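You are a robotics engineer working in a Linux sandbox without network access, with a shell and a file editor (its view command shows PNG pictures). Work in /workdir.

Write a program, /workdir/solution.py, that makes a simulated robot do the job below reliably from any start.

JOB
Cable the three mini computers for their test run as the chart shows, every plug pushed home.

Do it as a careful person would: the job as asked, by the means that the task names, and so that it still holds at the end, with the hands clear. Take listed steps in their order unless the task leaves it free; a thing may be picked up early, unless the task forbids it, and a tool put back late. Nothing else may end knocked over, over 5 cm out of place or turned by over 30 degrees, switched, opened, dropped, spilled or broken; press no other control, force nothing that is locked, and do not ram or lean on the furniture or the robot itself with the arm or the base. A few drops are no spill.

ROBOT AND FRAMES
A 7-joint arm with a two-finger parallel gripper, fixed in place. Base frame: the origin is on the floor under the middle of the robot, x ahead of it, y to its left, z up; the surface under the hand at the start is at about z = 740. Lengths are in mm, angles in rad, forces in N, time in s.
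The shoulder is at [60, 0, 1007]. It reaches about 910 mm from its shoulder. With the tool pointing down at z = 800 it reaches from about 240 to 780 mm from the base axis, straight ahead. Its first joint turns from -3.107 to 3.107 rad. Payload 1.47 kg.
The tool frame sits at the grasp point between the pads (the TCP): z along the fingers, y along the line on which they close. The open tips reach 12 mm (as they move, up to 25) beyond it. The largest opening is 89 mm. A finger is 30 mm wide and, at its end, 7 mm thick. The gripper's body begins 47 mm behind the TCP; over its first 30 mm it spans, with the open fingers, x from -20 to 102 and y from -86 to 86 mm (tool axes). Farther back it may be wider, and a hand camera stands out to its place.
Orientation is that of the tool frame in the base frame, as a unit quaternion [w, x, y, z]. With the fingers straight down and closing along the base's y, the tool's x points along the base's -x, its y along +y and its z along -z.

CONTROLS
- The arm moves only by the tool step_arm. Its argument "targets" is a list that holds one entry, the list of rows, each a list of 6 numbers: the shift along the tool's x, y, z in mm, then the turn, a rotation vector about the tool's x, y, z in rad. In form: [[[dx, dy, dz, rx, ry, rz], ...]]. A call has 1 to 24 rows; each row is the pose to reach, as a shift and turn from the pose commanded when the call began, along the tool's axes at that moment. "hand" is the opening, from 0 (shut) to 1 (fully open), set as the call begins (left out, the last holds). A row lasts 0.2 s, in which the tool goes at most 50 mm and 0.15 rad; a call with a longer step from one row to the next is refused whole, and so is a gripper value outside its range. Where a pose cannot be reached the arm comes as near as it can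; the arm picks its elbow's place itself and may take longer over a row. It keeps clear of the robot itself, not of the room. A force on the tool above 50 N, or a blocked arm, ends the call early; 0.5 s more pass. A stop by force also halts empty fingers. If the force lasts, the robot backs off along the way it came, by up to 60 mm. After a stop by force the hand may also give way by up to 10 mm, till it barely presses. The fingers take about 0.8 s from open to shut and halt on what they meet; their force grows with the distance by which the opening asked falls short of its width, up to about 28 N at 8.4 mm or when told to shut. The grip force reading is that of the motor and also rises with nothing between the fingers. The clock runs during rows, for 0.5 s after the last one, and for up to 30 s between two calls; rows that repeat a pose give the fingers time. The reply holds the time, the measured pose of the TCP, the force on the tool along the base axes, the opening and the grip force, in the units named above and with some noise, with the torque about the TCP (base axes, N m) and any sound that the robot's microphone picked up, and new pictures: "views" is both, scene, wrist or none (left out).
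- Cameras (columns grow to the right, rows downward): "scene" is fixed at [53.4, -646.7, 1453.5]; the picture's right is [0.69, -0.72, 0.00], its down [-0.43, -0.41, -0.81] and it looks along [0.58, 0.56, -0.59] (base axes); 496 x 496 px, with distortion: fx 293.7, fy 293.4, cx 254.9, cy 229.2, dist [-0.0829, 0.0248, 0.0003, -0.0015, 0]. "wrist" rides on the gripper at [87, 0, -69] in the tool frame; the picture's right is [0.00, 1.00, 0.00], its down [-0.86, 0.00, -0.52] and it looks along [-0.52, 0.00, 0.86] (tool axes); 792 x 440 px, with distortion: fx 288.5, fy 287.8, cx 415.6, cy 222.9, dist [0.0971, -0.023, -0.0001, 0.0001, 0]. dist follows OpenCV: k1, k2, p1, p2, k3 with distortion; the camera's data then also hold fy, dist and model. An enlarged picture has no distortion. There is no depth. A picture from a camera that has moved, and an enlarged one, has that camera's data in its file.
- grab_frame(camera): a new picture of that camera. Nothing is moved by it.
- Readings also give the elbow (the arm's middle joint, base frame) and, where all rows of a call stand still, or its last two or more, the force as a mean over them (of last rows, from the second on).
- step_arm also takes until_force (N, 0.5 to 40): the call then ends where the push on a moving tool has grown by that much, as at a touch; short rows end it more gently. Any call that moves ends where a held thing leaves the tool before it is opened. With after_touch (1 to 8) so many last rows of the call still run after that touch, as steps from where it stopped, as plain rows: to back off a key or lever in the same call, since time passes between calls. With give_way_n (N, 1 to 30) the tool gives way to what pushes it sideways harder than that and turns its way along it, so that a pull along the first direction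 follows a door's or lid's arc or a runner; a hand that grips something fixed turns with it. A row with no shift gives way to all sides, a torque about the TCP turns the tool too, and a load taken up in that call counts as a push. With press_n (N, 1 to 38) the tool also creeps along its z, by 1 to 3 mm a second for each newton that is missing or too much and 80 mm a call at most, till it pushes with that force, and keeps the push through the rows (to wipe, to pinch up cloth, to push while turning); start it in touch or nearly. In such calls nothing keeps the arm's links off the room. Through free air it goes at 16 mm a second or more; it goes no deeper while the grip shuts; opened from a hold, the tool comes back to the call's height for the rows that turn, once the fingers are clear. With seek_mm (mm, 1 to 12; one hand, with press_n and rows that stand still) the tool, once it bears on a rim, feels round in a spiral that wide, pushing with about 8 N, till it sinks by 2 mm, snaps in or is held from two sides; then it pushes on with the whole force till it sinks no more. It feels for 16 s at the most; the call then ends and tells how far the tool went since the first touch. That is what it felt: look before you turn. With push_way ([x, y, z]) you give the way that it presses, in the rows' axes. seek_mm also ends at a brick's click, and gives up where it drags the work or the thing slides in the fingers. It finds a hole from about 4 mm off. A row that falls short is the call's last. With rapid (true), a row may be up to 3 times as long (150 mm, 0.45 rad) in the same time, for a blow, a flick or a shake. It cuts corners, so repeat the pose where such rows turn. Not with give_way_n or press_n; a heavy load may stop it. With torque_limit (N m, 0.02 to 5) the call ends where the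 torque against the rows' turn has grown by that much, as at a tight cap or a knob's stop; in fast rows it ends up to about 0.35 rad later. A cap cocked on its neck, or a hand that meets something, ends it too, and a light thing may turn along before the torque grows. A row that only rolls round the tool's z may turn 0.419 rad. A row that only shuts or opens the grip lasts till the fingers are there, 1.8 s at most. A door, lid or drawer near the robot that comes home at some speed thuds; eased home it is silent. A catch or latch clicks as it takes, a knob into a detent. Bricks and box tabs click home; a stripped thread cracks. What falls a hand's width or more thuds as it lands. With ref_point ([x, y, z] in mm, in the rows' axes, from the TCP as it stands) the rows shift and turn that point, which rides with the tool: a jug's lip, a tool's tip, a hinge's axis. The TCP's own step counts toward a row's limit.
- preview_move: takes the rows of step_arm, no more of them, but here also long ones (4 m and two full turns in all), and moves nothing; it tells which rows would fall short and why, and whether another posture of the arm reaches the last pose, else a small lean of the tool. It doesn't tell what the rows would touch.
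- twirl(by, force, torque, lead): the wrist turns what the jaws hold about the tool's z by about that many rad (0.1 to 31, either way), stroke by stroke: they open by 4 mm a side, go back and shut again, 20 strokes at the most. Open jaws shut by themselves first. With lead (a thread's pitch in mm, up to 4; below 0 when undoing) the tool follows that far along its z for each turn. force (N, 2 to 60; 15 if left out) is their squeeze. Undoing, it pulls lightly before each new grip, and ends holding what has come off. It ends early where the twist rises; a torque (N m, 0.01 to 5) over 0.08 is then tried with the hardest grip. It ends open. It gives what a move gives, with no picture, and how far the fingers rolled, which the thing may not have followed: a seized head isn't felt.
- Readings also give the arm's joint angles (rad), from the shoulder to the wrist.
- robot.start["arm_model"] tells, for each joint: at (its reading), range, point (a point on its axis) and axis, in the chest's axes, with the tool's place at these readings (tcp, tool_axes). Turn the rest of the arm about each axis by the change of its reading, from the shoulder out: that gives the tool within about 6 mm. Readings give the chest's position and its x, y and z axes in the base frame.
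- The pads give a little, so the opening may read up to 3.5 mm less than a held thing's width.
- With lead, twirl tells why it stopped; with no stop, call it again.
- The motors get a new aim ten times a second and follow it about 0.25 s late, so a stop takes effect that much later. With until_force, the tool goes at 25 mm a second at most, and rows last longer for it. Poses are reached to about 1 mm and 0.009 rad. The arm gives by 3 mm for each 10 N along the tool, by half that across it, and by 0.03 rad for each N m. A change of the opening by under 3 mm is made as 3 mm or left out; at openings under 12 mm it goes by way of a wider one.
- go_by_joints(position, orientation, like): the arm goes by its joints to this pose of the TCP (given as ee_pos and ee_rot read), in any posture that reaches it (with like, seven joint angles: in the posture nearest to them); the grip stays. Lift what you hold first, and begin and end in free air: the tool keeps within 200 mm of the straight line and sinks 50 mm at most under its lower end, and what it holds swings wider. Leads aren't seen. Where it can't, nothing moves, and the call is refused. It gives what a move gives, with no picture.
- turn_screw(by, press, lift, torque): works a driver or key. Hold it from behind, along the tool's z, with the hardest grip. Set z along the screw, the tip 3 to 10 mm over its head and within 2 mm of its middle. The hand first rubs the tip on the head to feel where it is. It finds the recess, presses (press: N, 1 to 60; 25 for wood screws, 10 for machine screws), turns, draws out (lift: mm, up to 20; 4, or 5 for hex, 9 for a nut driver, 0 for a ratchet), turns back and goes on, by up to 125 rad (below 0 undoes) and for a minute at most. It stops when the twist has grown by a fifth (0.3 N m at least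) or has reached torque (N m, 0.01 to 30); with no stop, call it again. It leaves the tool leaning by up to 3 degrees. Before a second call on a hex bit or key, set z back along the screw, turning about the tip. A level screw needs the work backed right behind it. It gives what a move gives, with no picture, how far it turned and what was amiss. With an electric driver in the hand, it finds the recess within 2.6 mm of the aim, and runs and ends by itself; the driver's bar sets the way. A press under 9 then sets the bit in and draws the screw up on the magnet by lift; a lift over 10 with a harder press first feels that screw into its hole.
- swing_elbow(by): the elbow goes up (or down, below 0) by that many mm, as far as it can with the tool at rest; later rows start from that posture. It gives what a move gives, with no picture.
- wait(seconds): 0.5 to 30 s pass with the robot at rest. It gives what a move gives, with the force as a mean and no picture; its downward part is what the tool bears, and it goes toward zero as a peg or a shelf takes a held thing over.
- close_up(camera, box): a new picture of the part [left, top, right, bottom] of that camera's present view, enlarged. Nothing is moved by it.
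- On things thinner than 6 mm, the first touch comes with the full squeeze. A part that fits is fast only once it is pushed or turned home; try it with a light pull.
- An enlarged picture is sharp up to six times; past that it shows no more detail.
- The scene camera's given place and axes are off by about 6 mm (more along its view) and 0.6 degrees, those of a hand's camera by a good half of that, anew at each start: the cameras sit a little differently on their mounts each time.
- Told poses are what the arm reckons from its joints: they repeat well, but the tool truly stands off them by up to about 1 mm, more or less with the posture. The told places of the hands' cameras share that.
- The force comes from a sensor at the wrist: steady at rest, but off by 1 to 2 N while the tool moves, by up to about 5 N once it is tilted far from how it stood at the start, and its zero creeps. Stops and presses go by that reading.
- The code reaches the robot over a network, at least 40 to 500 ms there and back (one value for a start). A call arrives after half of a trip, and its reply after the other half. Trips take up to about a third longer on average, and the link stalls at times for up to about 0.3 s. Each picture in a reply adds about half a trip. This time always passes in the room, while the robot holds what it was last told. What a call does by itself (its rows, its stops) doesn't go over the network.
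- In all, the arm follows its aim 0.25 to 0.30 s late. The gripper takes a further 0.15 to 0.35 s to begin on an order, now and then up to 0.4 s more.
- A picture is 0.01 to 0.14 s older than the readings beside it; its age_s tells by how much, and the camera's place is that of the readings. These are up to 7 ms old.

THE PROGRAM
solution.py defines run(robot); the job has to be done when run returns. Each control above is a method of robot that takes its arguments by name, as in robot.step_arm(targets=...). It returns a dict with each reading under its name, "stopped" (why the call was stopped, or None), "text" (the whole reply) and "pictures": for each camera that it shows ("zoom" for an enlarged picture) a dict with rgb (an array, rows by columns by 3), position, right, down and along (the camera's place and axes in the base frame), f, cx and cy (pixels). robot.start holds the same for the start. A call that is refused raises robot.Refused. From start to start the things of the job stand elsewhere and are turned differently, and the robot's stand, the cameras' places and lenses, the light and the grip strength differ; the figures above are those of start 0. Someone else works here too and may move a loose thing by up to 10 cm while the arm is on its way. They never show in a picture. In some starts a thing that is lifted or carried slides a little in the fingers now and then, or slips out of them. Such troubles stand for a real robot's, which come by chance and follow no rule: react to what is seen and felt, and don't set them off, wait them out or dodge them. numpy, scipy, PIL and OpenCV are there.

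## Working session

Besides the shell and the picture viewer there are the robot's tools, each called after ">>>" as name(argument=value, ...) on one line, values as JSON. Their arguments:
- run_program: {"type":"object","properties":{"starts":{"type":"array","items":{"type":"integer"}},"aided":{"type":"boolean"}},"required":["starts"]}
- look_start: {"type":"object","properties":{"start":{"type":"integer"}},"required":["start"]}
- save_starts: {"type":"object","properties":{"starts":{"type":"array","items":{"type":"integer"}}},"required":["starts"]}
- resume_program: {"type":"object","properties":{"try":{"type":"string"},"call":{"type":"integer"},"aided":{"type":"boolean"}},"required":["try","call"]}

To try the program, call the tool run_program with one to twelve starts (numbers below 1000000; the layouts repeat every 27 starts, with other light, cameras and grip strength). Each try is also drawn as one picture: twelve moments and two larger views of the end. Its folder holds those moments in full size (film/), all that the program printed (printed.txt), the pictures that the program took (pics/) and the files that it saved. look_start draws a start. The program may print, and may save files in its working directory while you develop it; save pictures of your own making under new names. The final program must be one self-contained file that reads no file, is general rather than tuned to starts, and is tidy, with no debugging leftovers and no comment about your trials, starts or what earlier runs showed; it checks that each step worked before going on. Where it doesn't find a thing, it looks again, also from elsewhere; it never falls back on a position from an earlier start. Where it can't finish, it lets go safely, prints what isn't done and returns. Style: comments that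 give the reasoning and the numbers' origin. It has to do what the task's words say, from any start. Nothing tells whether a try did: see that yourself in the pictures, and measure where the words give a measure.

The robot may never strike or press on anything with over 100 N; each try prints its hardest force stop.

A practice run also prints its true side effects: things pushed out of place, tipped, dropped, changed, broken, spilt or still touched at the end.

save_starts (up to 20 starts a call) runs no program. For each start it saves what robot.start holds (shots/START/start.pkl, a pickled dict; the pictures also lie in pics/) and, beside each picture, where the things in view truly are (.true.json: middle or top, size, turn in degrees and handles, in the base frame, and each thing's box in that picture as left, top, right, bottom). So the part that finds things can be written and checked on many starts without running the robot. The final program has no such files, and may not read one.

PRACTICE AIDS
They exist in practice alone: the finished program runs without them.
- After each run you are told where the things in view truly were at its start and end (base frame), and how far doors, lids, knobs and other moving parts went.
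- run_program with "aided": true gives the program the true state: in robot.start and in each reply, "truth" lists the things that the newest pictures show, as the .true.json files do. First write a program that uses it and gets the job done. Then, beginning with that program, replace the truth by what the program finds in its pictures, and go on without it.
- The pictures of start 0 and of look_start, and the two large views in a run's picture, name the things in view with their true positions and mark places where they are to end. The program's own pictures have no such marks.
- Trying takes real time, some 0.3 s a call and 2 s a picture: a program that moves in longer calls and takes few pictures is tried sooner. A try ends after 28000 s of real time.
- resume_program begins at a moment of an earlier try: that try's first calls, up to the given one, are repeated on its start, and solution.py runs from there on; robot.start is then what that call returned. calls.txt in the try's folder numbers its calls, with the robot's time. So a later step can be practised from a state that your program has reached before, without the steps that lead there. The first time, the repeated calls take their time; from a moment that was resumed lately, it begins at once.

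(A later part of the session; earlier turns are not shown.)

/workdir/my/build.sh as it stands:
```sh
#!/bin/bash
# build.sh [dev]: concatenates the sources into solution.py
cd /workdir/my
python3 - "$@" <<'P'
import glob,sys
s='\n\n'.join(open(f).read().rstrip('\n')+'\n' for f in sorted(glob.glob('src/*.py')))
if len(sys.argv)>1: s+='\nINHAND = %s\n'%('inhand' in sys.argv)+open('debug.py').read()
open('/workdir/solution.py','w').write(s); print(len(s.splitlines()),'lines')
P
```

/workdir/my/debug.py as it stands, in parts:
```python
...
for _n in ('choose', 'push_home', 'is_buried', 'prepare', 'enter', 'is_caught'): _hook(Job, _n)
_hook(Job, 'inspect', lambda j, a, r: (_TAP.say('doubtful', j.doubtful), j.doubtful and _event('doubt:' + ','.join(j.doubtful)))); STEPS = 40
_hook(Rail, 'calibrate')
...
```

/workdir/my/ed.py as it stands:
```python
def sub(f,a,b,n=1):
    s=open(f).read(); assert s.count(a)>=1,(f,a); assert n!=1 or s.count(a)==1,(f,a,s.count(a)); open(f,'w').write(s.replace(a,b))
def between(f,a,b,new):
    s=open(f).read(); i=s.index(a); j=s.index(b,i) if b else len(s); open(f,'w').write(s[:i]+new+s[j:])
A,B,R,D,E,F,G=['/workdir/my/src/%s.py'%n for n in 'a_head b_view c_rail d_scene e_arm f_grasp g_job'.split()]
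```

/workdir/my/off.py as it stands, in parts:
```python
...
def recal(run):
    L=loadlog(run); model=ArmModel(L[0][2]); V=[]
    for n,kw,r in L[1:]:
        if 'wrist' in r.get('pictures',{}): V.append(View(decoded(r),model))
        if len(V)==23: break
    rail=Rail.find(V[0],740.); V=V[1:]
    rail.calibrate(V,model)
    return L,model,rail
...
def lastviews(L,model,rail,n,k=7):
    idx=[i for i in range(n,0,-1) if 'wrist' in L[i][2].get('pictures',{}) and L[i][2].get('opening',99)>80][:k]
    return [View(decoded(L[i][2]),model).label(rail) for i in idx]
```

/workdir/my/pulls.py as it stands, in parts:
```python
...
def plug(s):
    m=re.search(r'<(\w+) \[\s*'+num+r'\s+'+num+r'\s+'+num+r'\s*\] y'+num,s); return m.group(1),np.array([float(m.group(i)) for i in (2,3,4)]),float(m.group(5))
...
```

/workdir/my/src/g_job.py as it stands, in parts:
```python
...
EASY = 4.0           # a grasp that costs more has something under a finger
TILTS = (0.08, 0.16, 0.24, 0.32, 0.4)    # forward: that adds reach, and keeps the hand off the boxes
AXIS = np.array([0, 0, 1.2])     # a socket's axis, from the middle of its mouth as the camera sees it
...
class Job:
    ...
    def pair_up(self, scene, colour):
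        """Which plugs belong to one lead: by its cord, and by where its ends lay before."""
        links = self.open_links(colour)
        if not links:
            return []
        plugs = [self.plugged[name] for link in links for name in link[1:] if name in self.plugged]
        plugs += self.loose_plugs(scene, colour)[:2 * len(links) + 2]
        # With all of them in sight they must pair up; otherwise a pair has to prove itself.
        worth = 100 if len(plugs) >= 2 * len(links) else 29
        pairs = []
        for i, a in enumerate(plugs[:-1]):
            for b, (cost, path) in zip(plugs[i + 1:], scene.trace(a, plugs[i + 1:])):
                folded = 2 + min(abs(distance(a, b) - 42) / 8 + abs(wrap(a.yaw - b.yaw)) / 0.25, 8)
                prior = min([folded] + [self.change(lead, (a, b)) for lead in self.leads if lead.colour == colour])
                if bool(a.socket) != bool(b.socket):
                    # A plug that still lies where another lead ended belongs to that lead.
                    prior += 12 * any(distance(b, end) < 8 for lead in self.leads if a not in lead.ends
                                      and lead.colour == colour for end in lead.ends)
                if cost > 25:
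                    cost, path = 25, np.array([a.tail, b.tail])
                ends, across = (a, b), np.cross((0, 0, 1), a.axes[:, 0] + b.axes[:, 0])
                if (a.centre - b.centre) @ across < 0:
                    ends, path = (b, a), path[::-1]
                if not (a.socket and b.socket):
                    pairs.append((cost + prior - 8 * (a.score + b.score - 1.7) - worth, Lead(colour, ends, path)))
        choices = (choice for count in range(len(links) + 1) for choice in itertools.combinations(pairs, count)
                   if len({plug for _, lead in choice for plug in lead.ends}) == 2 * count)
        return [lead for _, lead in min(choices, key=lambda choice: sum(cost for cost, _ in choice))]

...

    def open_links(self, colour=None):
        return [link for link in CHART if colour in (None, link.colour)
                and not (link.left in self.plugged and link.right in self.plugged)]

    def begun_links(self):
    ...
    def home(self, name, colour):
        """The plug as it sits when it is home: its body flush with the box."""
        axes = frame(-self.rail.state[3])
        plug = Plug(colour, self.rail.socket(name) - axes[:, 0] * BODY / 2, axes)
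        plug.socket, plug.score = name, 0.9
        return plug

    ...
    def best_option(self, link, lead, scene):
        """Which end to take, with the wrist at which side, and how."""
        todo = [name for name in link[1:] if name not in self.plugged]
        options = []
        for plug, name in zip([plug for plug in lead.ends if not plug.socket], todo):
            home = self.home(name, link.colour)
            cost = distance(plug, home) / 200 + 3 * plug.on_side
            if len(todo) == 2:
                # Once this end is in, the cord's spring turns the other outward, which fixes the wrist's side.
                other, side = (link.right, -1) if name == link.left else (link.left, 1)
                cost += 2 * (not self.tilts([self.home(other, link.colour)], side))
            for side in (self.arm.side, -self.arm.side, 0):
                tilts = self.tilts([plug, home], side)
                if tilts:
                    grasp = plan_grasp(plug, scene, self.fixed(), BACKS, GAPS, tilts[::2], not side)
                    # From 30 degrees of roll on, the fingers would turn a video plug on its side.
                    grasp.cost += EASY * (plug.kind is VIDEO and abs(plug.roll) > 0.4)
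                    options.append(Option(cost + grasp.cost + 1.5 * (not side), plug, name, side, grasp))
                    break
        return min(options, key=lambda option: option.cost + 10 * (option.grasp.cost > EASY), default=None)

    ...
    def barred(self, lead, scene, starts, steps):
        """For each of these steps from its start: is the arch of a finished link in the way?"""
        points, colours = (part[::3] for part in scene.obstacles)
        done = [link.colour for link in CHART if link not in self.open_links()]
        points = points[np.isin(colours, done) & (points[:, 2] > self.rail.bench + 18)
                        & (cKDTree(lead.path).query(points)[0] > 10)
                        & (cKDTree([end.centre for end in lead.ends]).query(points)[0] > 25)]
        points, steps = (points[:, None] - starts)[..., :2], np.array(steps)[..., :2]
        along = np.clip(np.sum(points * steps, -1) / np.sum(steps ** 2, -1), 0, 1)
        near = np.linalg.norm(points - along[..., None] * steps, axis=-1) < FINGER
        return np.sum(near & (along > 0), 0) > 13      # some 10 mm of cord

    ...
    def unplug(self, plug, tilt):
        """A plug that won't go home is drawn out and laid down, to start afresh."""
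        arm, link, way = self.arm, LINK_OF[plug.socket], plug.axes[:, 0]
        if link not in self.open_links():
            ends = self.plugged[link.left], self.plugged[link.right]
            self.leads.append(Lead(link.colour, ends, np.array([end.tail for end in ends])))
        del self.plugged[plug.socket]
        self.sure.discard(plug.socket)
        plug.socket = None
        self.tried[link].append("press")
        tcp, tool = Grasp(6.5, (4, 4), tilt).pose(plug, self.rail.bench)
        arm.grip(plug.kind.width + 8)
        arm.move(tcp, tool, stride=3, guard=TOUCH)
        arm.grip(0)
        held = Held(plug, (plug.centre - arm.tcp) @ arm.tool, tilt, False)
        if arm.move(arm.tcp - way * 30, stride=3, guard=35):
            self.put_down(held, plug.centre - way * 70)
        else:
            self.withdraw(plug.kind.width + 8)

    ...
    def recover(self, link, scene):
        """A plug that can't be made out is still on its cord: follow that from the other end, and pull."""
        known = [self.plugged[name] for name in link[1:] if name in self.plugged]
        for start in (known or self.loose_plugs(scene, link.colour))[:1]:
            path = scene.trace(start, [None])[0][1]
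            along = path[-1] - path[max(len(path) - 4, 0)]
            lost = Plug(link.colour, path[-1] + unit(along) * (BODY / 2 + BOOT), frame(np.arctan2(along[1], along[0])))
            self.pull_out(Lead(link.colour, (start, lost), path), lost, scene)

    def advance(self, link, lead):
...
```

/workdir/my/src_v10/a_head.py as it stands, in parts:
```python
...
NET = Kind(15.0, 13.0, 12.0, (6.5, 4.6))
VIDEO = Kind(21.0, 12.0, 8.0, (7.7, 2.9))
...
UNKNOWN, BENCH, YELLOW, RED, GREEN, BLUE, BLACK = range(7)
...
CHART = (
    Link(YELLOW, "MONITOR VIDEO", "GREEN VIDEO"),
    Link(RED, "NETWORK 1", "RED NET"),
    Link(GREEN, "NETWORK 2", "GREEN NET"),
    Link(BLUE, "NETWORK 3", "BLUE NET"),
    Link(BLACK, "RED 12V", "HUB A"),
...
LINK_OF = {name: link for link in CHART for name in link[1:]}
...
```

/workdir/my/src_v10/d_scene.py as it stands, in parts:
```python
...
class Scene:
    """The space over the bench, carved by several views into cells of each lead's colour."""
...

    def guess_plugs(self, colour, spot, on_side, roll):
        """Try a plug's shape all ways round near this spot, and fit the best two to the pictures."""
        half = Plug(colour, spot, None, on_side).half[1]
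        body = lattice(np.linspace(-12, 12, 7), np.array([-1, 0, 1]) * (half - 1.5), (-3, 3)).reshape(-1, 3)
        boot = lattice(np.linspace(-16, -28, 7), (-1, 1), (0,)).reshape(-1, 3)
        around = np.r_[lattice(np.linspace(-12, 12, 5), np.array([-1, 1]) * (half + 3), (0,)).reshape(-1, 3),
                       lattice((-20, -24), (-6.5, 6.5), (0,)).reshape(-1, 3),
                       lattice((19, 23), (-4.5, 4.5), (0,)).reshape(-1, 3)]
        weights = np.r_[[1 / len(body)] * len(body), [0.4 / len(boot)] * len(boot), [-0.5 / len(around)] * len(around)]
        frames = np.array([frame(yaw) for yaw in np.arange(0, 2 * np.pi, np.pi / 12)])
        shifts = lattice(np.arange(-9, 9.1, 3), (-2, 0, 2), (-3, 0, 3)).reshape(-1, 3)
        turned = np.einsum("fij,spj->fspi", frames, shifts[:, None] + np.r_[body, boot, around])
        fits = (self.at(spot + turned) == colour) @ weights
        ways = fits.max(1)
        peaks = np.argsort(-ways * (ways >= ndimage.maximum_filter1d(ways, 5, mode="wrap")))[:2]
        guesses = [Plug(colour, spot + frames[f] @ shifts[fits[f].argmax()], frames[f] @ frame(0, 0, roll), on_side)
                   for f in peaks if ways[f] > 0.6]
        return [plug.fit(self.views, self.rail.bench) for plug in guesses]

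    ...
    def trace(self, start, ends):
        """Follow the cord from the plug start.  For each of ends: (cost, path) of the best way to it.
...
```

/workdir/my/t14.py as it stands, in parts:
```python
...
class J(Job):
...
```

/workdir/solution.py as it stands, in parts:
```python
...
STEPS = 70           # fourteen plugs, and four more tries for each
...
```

```bash
cd /workdir/my; ls /workdir/runs | tail -12; python3 st.py 032_start166 0 5000 | cut -c1-190
```

```text
030_start92
031_start92
032_start119
032_start166
032_start77
032_start78
032_start79
032_start80
032_start81
032_start82
032_start83
032_start84
27 ALL 7 leads
27 == NETWORK 1-RED NET
35 near <red [416 164 746] y25 s0> <red [434 127 746] y25 s0> n78
35   opt  (1.26, <red [416 164 746] y25 s0>, NETWORK 1, -1, <grasp c0 b6 (5, 5) t0 e[0 0]>)
40   take <red [416 164 746] y25 s0>, <grasp c0 b6 (5, 5) t0 e[0 0]> 
53   insert  True
55 == NETWORK 1-RED NET
63 near <NETWORK 1> <red [507 109 746] y-57 s0> n78
63   opt  (4.65, <red [507 109 746] y-57 s0>, RED NET, -1, <grasp c4 b10 (5, 5) t0 e[24 0]>)
71   take <red [484 142 742] y-51 s0>, <grasp c0 b0 (10, 10) t0 e[0 12]> 
75   pull_out  True
75 == NETWORK 1-RED NET
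81 near <NETWORK 1> <red [490 172 746] y-71 s0> n79
81   opt  (0.87, <red [490 172 746] y-71 s0>, RED NET, -1, <grasp c0 b6 (5, 5) t0 e[0 0]>)
86   take <red [490 172 746] y-71 s0>, <grasp c0 b6 (5, 5) t0 e[0 0]> 
102   insert  True
118 ALL 6 leads
118 == NETWORK 2-GREEN NET
124 near <green [502 67 746] y29 s0> <green [522 29 746] y28 s0> n79
124   opt  (2.70, <green [522 29 746] y28 s0>, GREEN NET, 1, <grasp c0 b6 (5, 5) t0 e[0 0]>)
131   take <green [522 29 746] y28 s0>, <grasp c0 b6 (5, 5) t0 e[0 0]> 
147   insert  True
149 == NETWORK 2-GREEN NET
155 near <green [608 87 746] y23 s0> <GREEN NET> n79
155   opt  (2.36, <green [608 87 746] y23 s0>, NETWORK 2, -1, <grasp c1 b6 (5, 5) t0 e[-12 0]>)
165   take <green [607 87 748] y22 s0>, <grasp c1 b6 (5, 5) t0 e[-12 0]> 
180   insert  True
198 ALL 4 leads
198 == NETWORK 3-BLUE NET
204 near <blue [577 -40 748] y-48 p-10 r-5 s0> <blue [566 -51 746] y-45 s0> n79
204   opt  (9.44, <blue [577 -40 748] y-48 p-10 r-5 s0>, NETWORK 3, -1, <grasp c8 b21 (2.5, 2.5) t0 shallow e[-50 0]>)
204   buried
213   take <blue [438 87 742] y-74 s0>, <grasp c1 b0 (10, 10) t0 e[-24 0]> FAIL
213   pull_out  True
227 ALL 5 leads
227 == NETWORK 3-BLUE NET
233 near <blue [577 -40 749] y-47 p-10 r-4 s0> <blue [567 -51 746] y-47 s0> n79
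233   opt  (9.82, <blue [577 -40 749] y-47 p-10 r-4 s0>, NETWORK 3, -1, <grasp c8 b21 (2.5, 2.5) t0 shallow e[-50 0]>)
233   buried
241   take <blue [444 114 742] y33 s0>, <grasp c2 b0 (10, 5) t0 e[-8 8]> FAIL
241   pull_out  True
255 ALL 5 leads
255 == NETWORK 3-BLUE NET
261 near <blue [575 -41 749] y-50 p-10 r-7 s0> <blue [567 -53 746] y-48 s0> n78
261   opt  (8.89, <blue [575 -41 749] y-50 p-10 r-7 s0>, NETWORK 3, -1, <grasp c7 b21 (6, 2) t0 e[-50 0]>)
270   take <blue [575 -40 749] y-50 s0>, <grasp c7 b21 (6, 2) t0 e[-50 0]> 
301   insert  True
320   press_again  None
320 == NETWORK 3-BLUE NET
326 near <NETWORK 3> <blue [529 -66 746] y-72 s0> n78
326   opt  (3.63, <blue [529 -66 746] y-72 s0>, BLUE NET, -1, <grasp c3 b6 (6, 2) t0 shallow e[0 0]>)
332   take <blue [529 -66 746] y-71 s0>, <grasp c3 b6 (6, 2) t0 shallow e[0 0]> FAIL
332 == NETWORK 3-BLUE NET
338 near <NETWORK 3> <blue [529 -65 746] y-71 s0> n2
338   opt  (3.07, <blue [529 -65 746] y-71 s0>, BLUE NET, -1, <grasp c2 b6 (6, 2) t0 shallow e[0 0]>)
346   take <blue [529 -65 746] y-71 s0>, <grasp c2 b6 (6, 2) t0 shallow e[0 0]> FAIL
346 == NETWORK 3-BLUE NET
352 near <NETWORK 3> <blue [529 -66 746] y-71 s0> n78
352   opt  (3.21, <blue [529 -66 746] y-71 s0>, BLUE NET, -1, <grasp c2 b6 (6, 2) t0 shallow e[0 0]>)
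357   take <blue [505 -2 742] y-63 s0>, <grasp c0 b0 (10, 10) t0 e[0 0]> 
361   pull_out  True
361 == NETWORK 3-BLUE NET
367 near <NETWORK 3> <blue [413 -56 746] y-83 s0> n78
367   opt  (10.47, <blue [413 -56 746] y-83 s0>, BLUE NET, -1, <grasp c9 b6 (6, 2) t0 shallow e[24 0]>)
375   take <blue [405 -1 742] y-79 s0>, <grasp c0 b0 (10, 10) t0 e[0 12]> 
379   pull_out  True
393 ALL 5 leads
393 == NETWORK 3-BLUE NET
399 near <NETWORK 3> <blue [490 2 746] y-70 s0> n78
399   opt  (3.48, <blue [490 2 746] y-70 s0>, BLUE NET, -1, <grasp c2 b6 (6, 2) t0 shallow e[0 0]>)
407   take <blue [490 2 746] y-70 s0>, <grasp c2 b6 (6, 2) t0 shallow e[0 0]> FAIL
407 == NETWORK 3-BLUE NET
413 near <NETWORK 3> <blue [490 2 746] y-71 s0> n78
413   opt  (3.40, <blue [490 2 746] y-71 s0>, BLUE NET, -1, <grasp c2 b6 (6, 2) t0 shallow e[0 0]>)
419   take <blue [490 2 746] y-71 s0>, <grasp c2 b6 (6, 2) t0 shallow e[0 0]> FAIL
419 == GREEN 12V-HUB B
427 near <black [562 -216 745] y23 s0> <black [578 -254 745] y24 s0> n78 <black [565 -327 745] y15 s0> <black [576 -367 745] y16 s0> n79 <black [464 17 745] y-87 s0> <black [399 18 745] y-13
427   opt  (0.52, <black [578 -254 745] y24 s0>, HUB B, 1, <grasp c0 b6 (5, 5) t0 e[0 0]>)
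432   take <black [578 -254 745] y24 s0>, <grasp c0 b6 (5, 5) t0 e[0 0]> 
444   insert  True
446 == GREEN 12V-HUB B
452 near <black [562 -215 745] y26 s0> <HUB B> n79 <black [464 17 745] y-87 s0> <black [399 18 745] y-131 s0> n2 <black [565 -326 745] y15 s0> <black [576 -367 745] y16 s0> n78
452   opt  (0.93, <black [562 -215 745] y26 s0>, GREEN 12V, 1, <grasp c0 b6 (5, 5) t0 e[0 0]>)
457   take <black [562 -215 745] y26 s0>, <grasp c0 b6 (5, 5) t0 e[0 0]> 
467   insert  True
469 == RED 12V-HUB A
475 near <black [464 18 745] y-86 s0> <black [399 17 745] y-131 s0> n81
475   opt  (3.93, <black [399 17 745] y-131 s0>, HUB A, 0, <grasp c0 b6 (5, 5) t0 FLIP e[0 0]>)
475   buried
475   buried
485   take <black [490 128 742] y60 s0>, <grasp c0 b0 (5, 10) t0 e[8 -8]> 
490   pull_out  True
490 == RED 12V-HUB A
496 near <black [479 29 745] y-71 s0> <black [424 19 745] y-109 s0> n79
504 near <black [480 29 745] y-71 s0> <black [424 20 745] y-108 s0> n2
504   opt  (3.89, <black [424 20 745] y-108 s0>, HUB A, 0, <grasp c0 b6 (5, 5) t0 FLIP e[0 0]>)
504   buried
504   buried
511   take <black [424 20 745] y-108 s0>, <grasp c0 b6 (5, 5) t0 e[0 0]> 
516   put_down  None
516   pull_out  True
516 == RED 12V-HUB A
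522 near <black [484 22 745] y-72 s0> <black [370 47 745] y-134 s0> n79
522   opt  (4.13, <black [370 47 745] y-134 s0>, HUB A, 0, <grasp c0 b6 (5, 5) t0 FLIP e[0 0]>)
530   take <black [370 47 745] y-134 s0>, <grasp c0 b6 (5, 5) t0 FLIP e[0 0]> 
545   insert  True
562   press_again  None
562 == RED 12V-HUB A
568 near
574 near
582 near
598 ALL 3 leads
598 == RED 12V-HUB A
604 near
610 near
616 near
630 ALL 3 leads
640   inspect  None
640 == RED 12V-HUB A
646 near
652 near
658 near
672 ALL 3 leads
677   take <black [501 -246 747] y-42 s0>, <grasp c-0 b0 (10, 10) t0 e[0 0]> 
682   pull_out  True
682   recover  None
682 == RED 12V-HUB A
690 near
696 near
704 near
720 ALL 3 leads
734 ALL 3 leads
734 == RED 12V-HUB A
740 near
746 near
752 near
766 ALL 3 leads
776   inspect  None
776 == RED 12V-HUB A
782 near
788 near
794 near
808 ALL 3 leads
813   take <black [533 -274 760] y-42 s0>, <grasp c-0 b0 (10, 10) t0 e[0 0]> 
818   pull_out  True
818   recover  None
818 == MONITOR VIDEO-GREEN VIDEO
824 near <yellow [523 321 745] y12 s0> <yellow [531 280 745] y11 s0> n87
824   opt  (0.67, <yellow [523 321 745] y12 s0>, MONITOR VIDEO, -1, <grasp c0 b6 (5, 5) t0 e[0 0]>)
829   take <yellow [523 321 745] y11 s0>, <grasp c0 b6 (5, 5) t0 e[0 0]> 
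839   insert  True
841 == MONITOR VIDEO-GREEN VIDEO
847 near <MONITOR VIDEO> <yellow [568 252 745] y-24 s0> n87
847   opt  (3.16, <yellow [568 252 745] y-24 s0>, GREEN VIDEO, -1, <grasp c1 b6 (5, 5) t0 e[-25 25]>)
855   take <yellow [568 252 745] y-24 s0>, <grasp c1 b6 (5, 5) t0 e[-25 25]> 
867   insert  True
869 == BLUE 12V-HUB C
877 near <black [565 -327 745] y16 s0> <black [576 -367 745] y15 s0> n79
877   opt  (0.49, <black [576 -367 745] y15 s0>, HUB C, 1, <grasp c0 b6 (5, 5) t0 e[0 0]>)
882   take <black [576 -367 745] y15 s0>, <grasp c0 b6 (5, 5) t0 e[0 0]> 
892   insert  True
894 == BLUE 12V-HUB C
900 near <black [609 -307 748] y-2 s0> <HUB C> n79
900   opt  (7.64, <black [609 -307 748] y-2 s0>, BLUE 12V, 1, <grasp c7 b21 (5, 5) t0 e[-50 0]>)
905   take <black [510 -302 742] y4 s0>, <grasp c-1 b0 (10, 10) t0 e[0 0]> 
909   pull_out  True
909 == BLUE 12V-HUB C
915 near <black [458 -259 745] y48 s0> <HUB C> n79
915   opt  (1.02, <black [458 -259 745] y48 s0>, BLUE 12V, 1, <grasp c0 b6 (5, 5) t0 e[0 0]>)
920   take <black [458 -259 745] y48 s0>, <grasp c0 b6 (5, 5) t0 e[0 0]> 
933   insert  True
935 == NETWORK 3-BLUE NET
941 near <NETWORK 3> <blue [610 -95 746] y-47 s0> n79
941   opt  (23.36, <blue [610 -95 746] y-47 s0>, BLUE NET, -1, <grasp c23 b6 (5, 5) t0 e[-35 -35]>)
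951   take <blue [563 -46 742] y-38 s0>, <grasp c1 b0 (10, 10) t0 e[-17 -17]> FAIL
951   pull_out  True
951 == RED 12V-HUB A
957 near
963 near
969 near
983 ALL <NETWORK 3> <blue [610 -94 746] y-46 s0> n78
983 == NETWORK 3-BLUE NET
989 near <NETWORK 3> <blue [610 -94 746] y-46 s0> n78
989   opt  (22.75, <blue [610 -94 746] y-46 s0>, BLUE NET, -1, <grasp c22 b6 (5, 5) t0 e[-35 -35]>)
999   take <blue [541 -24 742] y-42 s0>, <grasp c0 b0 (10, 10) t0 e[-0 -36]> 
1004   pull_out  True
1018 ALL <NETWORK 3> <blue [567 -122 746] y-56 s0> n78 <black [456 84 750] y114 s0> <HUB A> n79
1018 == RED 12V-HUB A
1026 near <black [456 83 750] y114 s0> <HUB A> n2
1032 near <black [457 84 749] y114 s0> <HUB A> n2
1038 near <black [456 84 750] y114 s0> <HUB A> n2
1038   opt  (2.69, <black [456 84 750] y114 s0>, RED 12V, 1, <grasp c1 b6 (5, 5) t0 shallow e[0 0]>)
1045   take <black [456 84 750] y114 s0>, <grasp c1 b6 (5, 5) t0 shallow e[0 0]> 
1055   insert  True
```

```bash
cd /workdir/my; cat tr.py | head -20; python3 tr.py 032_start166 326 332 all | cut -c1-200; python3 tr.py 032_start166 402 407 all | cut -c1-200; python3 tr.py 032_start166 206 213 all | cut -c1-200; grep -h "^take(" /workdir/runs/02[347]*/trace.txt /workdir/runs/032*/trace.txt | awk '{s=index($0,"shallow")>0; f=index($0,"-> None")>0; c=index($0," b0 ")>0; n[c" "s" "f]++} END{for(k in n) print "cord shallow fail:",k,n[k]}' | sort
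```

```text
import sys,re
# tr.py run a b [all]: trace lines between calls a and b; survey moves are left out
d,a,b=sys.argv[1],int(sys.argv[2]),int(sys.argv[3]); n=0; mode=sys.argv[4] if len(sys.argv)>4 else ''
import glob
d=glob.glob('/workdir/runs/'+d+'*')[0]
for l in open(d+'/trace.txt'):
    m=re.match(r'\s+#(\d+)',l)
    if m: n=int(m[1])
    if not a<=n<=b: continue
    if m and (mode=='top' or ("'hand': 1.0" in l and mode!='all')): continue
    if l.startswith(('pick(','choose')) and mode!='all': continue
    l=l.rstrip().replace("np.float64","").replace("the force on the tool changed by as much a","FORCE").replace("stopped in row","@").replace("until_force","u").replace("'","").replace("the tool went since the first touch","went").replace('      #','#').replace(' step','')
    if l.startswith('best_option'): l='option '+l[l.index('scene) ->')+9:]
    l=re.sub(r'^(insert|put_down)\(\(<[^>]*>, ',r'\1(',l); l=re.sub(r'\) -> \(<[^>]*>, ',') -> (',l) if l.startswith('take(') else l
    l=re.sub(r"stops so far.*","",l)
    print(re.sub(r' \[\d+\.\ds\]$','',l)[:250])
#326 911s {hand: 1.0} [536.0, -179.6, 880.2] F [-0.3, -0.8, 0.2] op 88.4 j -0.344 -3.065
take_stock(6 views, (5), -53.82) -> (scene, (Lead(<blue [615.9 176.5 786.9] y0 p0 r0 s0.90 NETWORK 3> <blue [529.5 -66.3 746.4] y-72 p-0 r-0 s0.96 > n78)))
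option  (3.63, <blue [529.5 -66.3 746.4] y-72 p-0 r-0 s0.96 >, BLUE NET, -1, <grasp c3.0 b6 (6, 2) t0.08 shallow e[0. 0.]>)
is_buried(Lead(<blue [615.9 176.5 786.9] y0 p0 r0 s0.90 NETWORK 3> <blue [529.5 -66.3 746.4] y-72 p-0 r-0 s0.96 > n78), scene) -> False
#327 916s {hand: 1.0} [526.8, -51.6, 852.2] F [-0.6, -0.6, 0.0] op 88.4 j -0.124 -1.881
#328 918s {hand: (0.26)} [526.8, -51.6, 852.2] F [-0.5, -0.4, 0.3] op 23.1 j -0.124 -1.881
#329 922s {u: 5.0} [528.9, -56.1, 788.0] F [-0.4, -0.7, 0.0] op 23.1 j -0.127 -1.866
#330 924s {u: 4} [529.3, -57.4, 778.4] F [-0.8, -0.5, 0.9] op 23.1 j -0.131 -1.864  @ 8: FORCE
#331 925s {hand: 0.32} [529.3, -57.4, 778.4] F [-0.4, -0.7, 0.3] op 28.3 j -0.129 -1.864
#332 929s {u: 5.0} [522.2, -57.6, 860.6] F [-0.5, -0.6, 0.2] op 28.3 j -0.141 -1.908
take(<blue [529.4 -66.3 746.4] y-71 p-0 r0 s0.95 >, <grasp c3.0 b6 (6, 2) t0.08 shallow e[0. 0.]>) -> None
pick((3.63, <blue [529.4 -66.3 746.4] y-71 p-0 r0 s0.95 >, BLUE NET, -1, <grasp c3.0 b6 (6, 2) t0.08 shallow e[0. 0.]>), scene) -> None
choose() -> (NETWORK 3-BLUE NET, Lead(<blue [615.9 176.5 786.9] y0 p0 r0 s0.90 NETWORK 3> <blue [529.4 -66.3 746.4] y-71 p-0 r0 s0.95 > n78))
#402 1151s {hand: 1.0} [488.8, 16.7, 852.3] F [-0.8, -0.8, 0.3] op 88.9 j -0.093 -1.763
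#403 1153s {hand: (0.26)} [488.8, 16.8, 852.4] F [-0.7, -0.7, 0.3] op 22.9 j -0.093 -1.763
#404 1156s {u: 5.0} [488.8, 12.5, 787.7] F [-0.9, -0.8, 0.3] op 22.9 j -0.091 -1.705
#405 1158s {u: 4} [490.2, 11.9, 778.4] F [-0.9, -0.8, 0.8] op 22.9 j -0.087 -1.689  @ 8: FORCE
#406 1160s {hand: 0.31} [490.1, 11.9, 778.4] F [-0.8, -0.8, 0.2] op 27.6 j -0.087 -1.689
#407 1164s {u: 5.0} [484.0, 11.5, 860.0] F [-0.4, -0.7, 0.2] op 28.1 j -0.096 -1.777
take(<blue [490.8   2.5 746.4] y-70 p-0 r-0 s0.97 >, <grasp c2.5 b6 (6, 2) t0.08 shallow e[0. 0.]>) -> None
pick((3.48, <blue [490.8   2.5 746.4] y-70 p-0 r-0 s0.97 >, BLUE NET, -1, <grasp c2.5 b6 (6, 2) t0.08 shallow e[0. 0.]>), scene) -> None
choose() -> (NETWORK 3-BLUE NET, Lead(<blue [615.9 176.5 786.9] y0 p0 r0 s0.90 NETWORK 3> <blue [490.8   2.5 746.4] y-70 p-0 r-0 s0.97 > n78))
#206 575s go_b {} [380.2, 80.5, 1000.0] F [-0.5, 0.2, 0.2] op 88.9 j 0.154 -2.934
#207 580s {hand: 1.0} [403.8, 120.8, 848.8] F [-0.5, 0.1, 0.3] op 88.9 j -0.208 -1.15
#208 582s {hand: (0.28)} [403.9, 120.8, 848.9] F [-0.5, 0.4, 0.3] op 24.4 j -0.208 -1.15
#209 585s {u: 5.0} [410.6, 100.2, 783.7] F [-0.3, 0.6, 0.4] op 24.4 j -0.258 -0.897
#210 587s {u: 5.0} [434.6, 100.1, 783.8] F [-0.5, 0.2, 0.2] op 24.4 j -0.255 -0.894
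#211 589s {u: 4} [435.5, 98.7, 777.2] F [-0.8, 1.4, 2.2] op 24.4 j -0.257 -0.892  @ 7: FORCE
#212 590s {hand: 0.33} [435.2, 98.7, 776.7] F [-1.4, 0.1, 2.2] op 29.1 j -0.257 -0.89
#213 594s {u: 5.0} [428.8, 98.7, 859.6] F [-0.2, 0.2, 0.3] op 29.1 j -0.248 -1.216
take(<blue [438.1  87.4 742.2] y-74 p-0 r0 s0.00 >, <grasp c1.4 b0 (10, 10) t0.32  e[-24.   0.]>) -> None
pull_out(Lead(<blue [577.2 -40.2 748.9] y-48 p-10 r-5 s0.62 > <blue [566.9 -51.1 746.4] y-45 p0 r-0 s0.66 > n79), <blue [577.2 -40.2 748.9] y-48 p-10 r-5 s0.62 >, scene) -> True
cord shallow fail: 0 0 0 477
cord shallow fail: 0 0 1 16
cord shallow fail: 0 1 0 11
cord shallow fail: 0 1 1 6
cord shallow fail: 1 0 0 139
cord shallow fail: 1 0 1 30
cord shallow fail: 1 1 0 1
cord shallow fail: 1 1 1 13
```

```bash
cd /workdir/my; cat off.py; echo ----; cat t16.py; echo ----; cat tops.py; python3 tops.py 032_start166 672 808
```

```text
# offline harness: execute the src files into one namespace
import glob,pickle,os,sys,time
_src=''.join(open(f).read() for f in sorted(glob.glob('/workdir/my/src/*.py')))
exec(compile(_src,'src','exec'))
np.set_printoptions(suppress=True,precision=2,linewidth=200)
S7=(10,18,23,12,3,20,25,4,22,8,13,24)
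PAL=np.array([(90,90,90),(235,235,235),(0,200,230),(40,40,220),(40,170,40),(220,90,30),(0,0,0)],np.uint8)
def load7(st):
    s,log=pickle.load(open(f'/workdir/runs/007_start{st}/log.pkl','rb'))
    mount=ArmModel(s); V=[View(r,mount) for t,r in log if t in('over','cal')]
    rail=Rail.find(V[0],740.); g=rail.state[:2].copy(); ok=rail.calibrate(V,mount); assert ok
    views=[View(r,mount).label(rail) for t,r in log if t=='survey']
    T=[]
    for t,r in log:
        for q in r['truth']:
            if 'plug' in q['name'] and not any(np.linalg.norm(np.array(q['centre'])-o['centre'])<5 for o in T): T.append(q)
    return rail,mount,views,T,g
def topview(sc,k=2):
    c=sc.cells; occ=c>BENCH; top=c.shape[2]-1-occ[...,::-1].argmax(-1)
    lab=np.where(occ.any(-1),np.take_along_axis(c,top[...,None],-1)[...,0],np.where(sc.well_seen,1,0))
    im=PAL[lab].astype(float); h=np.where(occ.any(-1),top,0)[...,None]/30.
    im=(im*(1-h)+h*np.array([255,0,255])).astype(np.uint8)
    im=cv2.resize(im[::-1,::-1],None,fx=k,fy=k,interpolation=cv2.INTER_NEAREST)
    def px(p):
        p=np.asarray(p,float); i=(p[...,:2]-sc.origin[:2])/sc.CELL[:2]
        return np.stack([(c.shape[1]-0.5-i[...,1])*k,(c.shape[0]-0.5-i[...,0])*k],-1).round().astype(np.int32)
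    return im,px
def drawplug(im,px,p,col=(255,0,255),txt=None):
    h=p.half; c=np.array([(1,1),(1,-1),(-1,-1),(-1,1)])*h[:2]@p.axes[:,:2].T+p.centre
    cv2.polylines(im,[px(c)],True,col,1); cv2.line(im,tuple(map(int,px(p.centre))),tuple(map(int,px(p.centre+24*p.axes[:,0]))),col,1)
    cv2.putText(im,txt or '%.2f'%p.score,tuple(map(int,px(p.centre+32*p.axes[:,0])+[-12,0])),0,0.4,col,1)
def truthplug(q):
    col={'yel':YELLOW,'red':RED,'gre':GREEN,'blu':BLUE,'bla':BLACK}[q['name'][:3]]
    a=np.radians(q['yaw']+90); c=np.array(q['centre'])+heading(a)*(12-KIND[col].nose)/2
    return col,c,a
def crop(v,p,half=45,k=3):
    u=v.project(p.centre if hasattr(p,'centre') else np.array(p,float)); M=np.array([[k,0,k*(half-u[0])],[0,k,k*(half-u[1])]],float); n=2*half*k
    a=cv2.warpAffine(v.rgb[...,::-1],M,(n,n),flags=cv2.INTER_NEAREST); b=cv2.warpAffine(PAL[v.labels],M,(n,n),flags=cv2.INTER_NEAREST)
    if hasattr(p,'centre'):
        for q in v.project(p.outline(v.position)[0])@M[:,:2].T+M[:,2]:
            for im in(a,b): cv2.circle(im,tuple(map(int,q.round())),1,(255,0,255),-1)
    return np.vstack([a,b])
def nearviews(views,c,n=6):
    c=np.array(c,float)
    return sorted((v for v in views if v.sample(v.labels,c[None,None],0)),key=lambda v:np.linalg.norm(v.position-c))[:n]
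def loadlog(run):
    f=open(glob.glob('/workdir/runs/'+run+'*')[0]+'/log.pkl','rb'); L=[]
    while True:
        try: L.append(pickle.load(f))
        except Exception: return L
def decoded(r):
    return dict(r,pictures={k:dict(p,rgb=cv2.imdecode(p['rgb'],1)) for k,p in r['pictures'].items()})
def short(r):
    return '; '.join(l for l in r['text'].splitlines() if not l.startswith(('chest','joints allow','clock','opening','finger_force')))
def recal(run):
    L=loadlog(run); model=ArmModel(L[0][2]); V=[]
    for n,kw,r in L[1:]:
        if 'wrist' in r.get('pictures',{}): V.append(View(decoded(r),model))
        if len(V)==23: break
    rail=Rail.find(V[0],740.); V=V[1:]
    rail.calibrate(V,model)
    return L,model,rail
def takes(run):
    """(call number of the hover picture, colour, centre, yaw, pitch, roll, score) for each take"""
    import re
    out=[]; n=hover=0
    for l in open(glob.glob('/workdir/runs/'+run+'*')[0]+'/trace.txt'):
        m=re.match(r'\s+#(\d+)',l)
        if m: n=int(m[1])
        m=re.match(r'take\(<(\w+) \[ *([-\d.]+) +([-\d.]+) +([-\d.]+) *\] y(\S+) p(\S+) r(\S+) s(\S+) >',l)
        if m and float(m[8])>0: out.append((n,'? bench yellow red green blue black'.split().index(m[1]),np.array(m.groups()[1:4],float),*np.radians(np.array(m.groups()[4:7],float)),float(m[8])))
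    return out
def lastviews(L,model,rail,n,k=7):
    idx=[i for i in range(n,0,-1) if 'wrist' in L[i][2].get('pictures',{}) and L[i][2].get('opening',99)>80][:k]
    return [View(decoded(L[i][2]),model).label(rail) for i in idx]
----
# likeness profiles at the first inspection of each run
from t14 import *
import re
from multiprocessing import Pool
def one(run):
    L,model,rail=recal(run); j=J(rail); cnt=0; seated=set(); n=None
    for l in open(glob.glob('/workdir/runs/'+run+'*')[0]+'/trace.txt'):
        m=re.match(r'\s+#(\d+)',l)
        if m: cnt=int(m[1])
        m=re.match(r'insert\(.*, ([A-Z 0-9]+)\) -> True',l)
        if m: seated.add(m[1])
        if l.startswith('inspect'): n=cnt; break
    if n is None: return []
    V=lastviews(L,model,rail,n,8); out=np.array([0,1,2.5,4,6,8,10]); R=[]
    for name,link in LINK_OF.items():
        plug=j.home(name,link.colour); near=sorted(V,key=lambda v:abs(v.position[1]-plug.centre[1]))[:2]
        R.append((run,name,name in seated,np.array([Plug(plug.colour,plug.centre+AXIS/2-d*plug.axes[:,0],plug.axes).likeness(near) for d in out])))
    return R
runs=[os.path.basename(d) for r in ('022','023','024') for d in sorted(glob.glob('/workdir/runs/%s_*'%r))]
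R=sum(Pool(4).map(one,runs),[])
print(len(R))
for run,name,s,k in R:
    home,outk=k[:2].max(),k[2:].max()
    if not s or home<max(outk,0.35) or (run=='024_start112' and name=='NETWORK 3'): print(run,name,s,k)
----
# tops.py RUN n n n ... : top views side by side (3 per row)
import cv2,numpy as np,sys,glob
d=glob.glob('/workdir/runs/'+sys.argv[1]+'*')[0]
ims=[cv2.imread(f'{d}/top_{int(n):03d}.png') for n in sys.argv[2:]]
ims=[cv2.resize(i,(600,int(600*i.shape[0]/i.shape[1])),interpolation=cv2.INTER_AREA) for i in ims]
h=max(i.shape[0] for i in ims); ims=[np.pad(i,((0,h-i.shape[0]),(0,0),(0,0))) for i in ims]
while len(ims)%3: ims.append(ims[0]*0)
cv2.imwrite('w.png',np.vstack([np.hstack(ims[k:k+3]) for k in range(0,len(ims),3)]))
```

View /workdir/my/w.png

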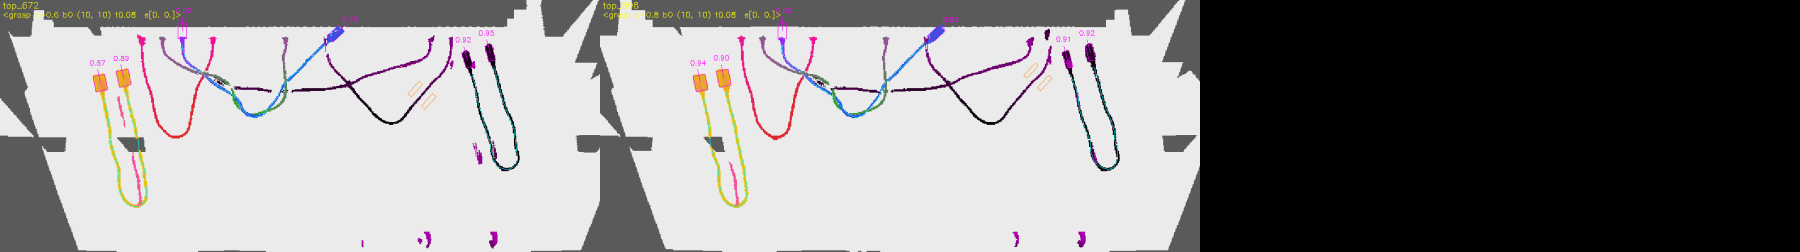

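```bash
cd /workdir/my; cp -r src src_v12; cat > /tmp/e.py <<'P'
exec(open('/workdir/my/ed.py').read())
sub(D,'''    def guess_plugs(self''','''    def forget(self, path):
        """Keep later traces off the cord along this path."""
        points = self.obstacles[0]
        near = points[cKDTree(path).query(points)[0] < 6]
        self.cells[tuple(np.rint((near - self.origin) / self.CELL).astype(int).T)] = UNKNOWN
        self.tolls.clear()

    def guess_plugs(self''')
sub(G,'''        known = [self.plugged[name] for name in link[1:] if name in self.plugged]
        for start in''','''        known = [self.plugged[name] for name in link[1:] if name in self.plugged]
        for done in self.finished_links():
            if done.colour == link.colour:
                cost, path = scene.trace(self.plugged[done.left], [self.plugged[done.right]])[0]
                if cost < LOST:
                    scene.forget(path)
        for start in''')
sub(G,'''    def open_links(self, colour=None):
        return [link for link in CHART if colour in (None, link.colour)
                and not (link.left in self.plugged and link.right in self.plugged)]
''','''    def finished_links(self):
        return [link for link in CHART if link.left in self.plugged and link.right in self.plugged]

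    def open_links(self, colour=None):
        return [link for link in CHART if colour in (None, link.colour) and link not in self.finished_links()]
''')
sub(G,"done = [link.colour for link in CHART if link not in self.open_links()]","done = [link.colour for link in self.finished_links()]")
sub(G,"if link not in self.open_links():","if link in self.finished_links():")
sub(G,'''                if cost > 25:
                    cost, path = 25, np''','''                if cost > LOST:
                    cost, path = LOST, np''')
sub(G,'''TILTS = (''','''LOST = 25.0          # a trace that costs more has left its cord: that is 125 mm over bare bench
TILTS = (''')
sub(G,"worth = 100 if len(plugs) >= 2 * len(links) else 29","worth = 100 if len(plugs) >= 2 * len(links) else LOST + 4")
sub(G,'''                    grasp.cost += EASY * (plug.kind is VIDEO and abs(plug.roll) > 0.4)
''','''                    grasp.cost += EASY * (plug.kind is VIDEO and abs(plug.roll) > 0.4)
                    grasp.cost += EASY * any(np.linalg.norm(plug.centre - place) < 5 for place in self.used)
''')
P
python3 /tmp/e.py; cat t14.py | head -20; cat > t17.py <<'P'
from t14 import *
run='032_start166'
L,model,rail=recal(run)
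for n in (672,808):
    j=J(rail); V=lastviews(L,model,rail,n,12)
    for name in ('NETWORK 1','RED NET','NETWORK 2','GREEN NET','NETWORK 3','GREEN 12V','HUB B','HUB A'): j.plugged[name]=j.home(name,LINK_OF[name].colour)
    face,green=rail.state[:2]
    sc=Scene(V,rail,(face-405,green-520),(face+40,green+540))
    print(sc.trace(j.plugged['HUB A'],[None])[0][1][-1])
    c,p=sc.trace(j.plugged['GREEN 12V'],[j.plugged['HUB B']])[0]; print(c); sc.forget(p)
    c,p=sc.trace(j.plugged['HUB A'],[None])[0]; print(c,p[-1],len(p))
P
python3 t17.py 2>&1 | tail
```

```text
from off import *
class J(Job):
    def __init__(s,rail):
        s.rail=rail; s.plugged={}; s.leads=[]; s.postponed=set(); s.tried=defaultdict(list)
def first(run):
    fn='cache_%s.pkl'%run
    L=loadlog(run); model=ArmModel(L[0][2]); V=[]
    for n,kw,r in L[1:]:
        if 'wrist' in r.get('pictures',{}): V.append(View(decoded(r),model))
        if len(V)==23: break
    rail=Rail.find(V[0],740.); V=V[1:]; rail.calibrate(V,model)
    j=J(rail); sc,_=j.take_stock(V[5:11]+V[16:22],COLOURS); return j,sc
if __name__=='__main__':
  rows=[]
  for run in sys.argv[1:]:
    j,sc=first(run); tiles=[]
    for a,b in itertools.combinations(j.leads,2):
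        fine=lambda p: np.concatenate([np.linspace(u,v,5,endpoint=False) for u,v in zip(p[:-1],p[1:])])
        A,B=fine(a.path),fine(b.path); d,i=cKDTree(B[:,:2]).query(A[:,:2])
        ks=[k for k in range(len(d)) if d[k]<1.0 and d[k]==d[max(k-10,0):k+10].min()]
[ 544.11 -285.54  775.19]
6.112246897847683
-9.013333373069763 [509.15 -22.46 756.95] 55
[ 544.39 -284.69  778.19]
5.980380595399725
-9.959933522081378 [514.84  81.44 759.95] 77
```

```bash
cd /workdir/my; sed -i 's/; STEPS = 40$//' debug.py; grep -c "STEPS" debug.py; ./build.sh dev; python3 -m pyflakes /workdir/solution.py 2>&1 | head; python3 -c "import ast;ast.parse(open('/workdir/solution.py').read())"
```

```text
0
1777 lines
python3.13: No module named pyflakes
```

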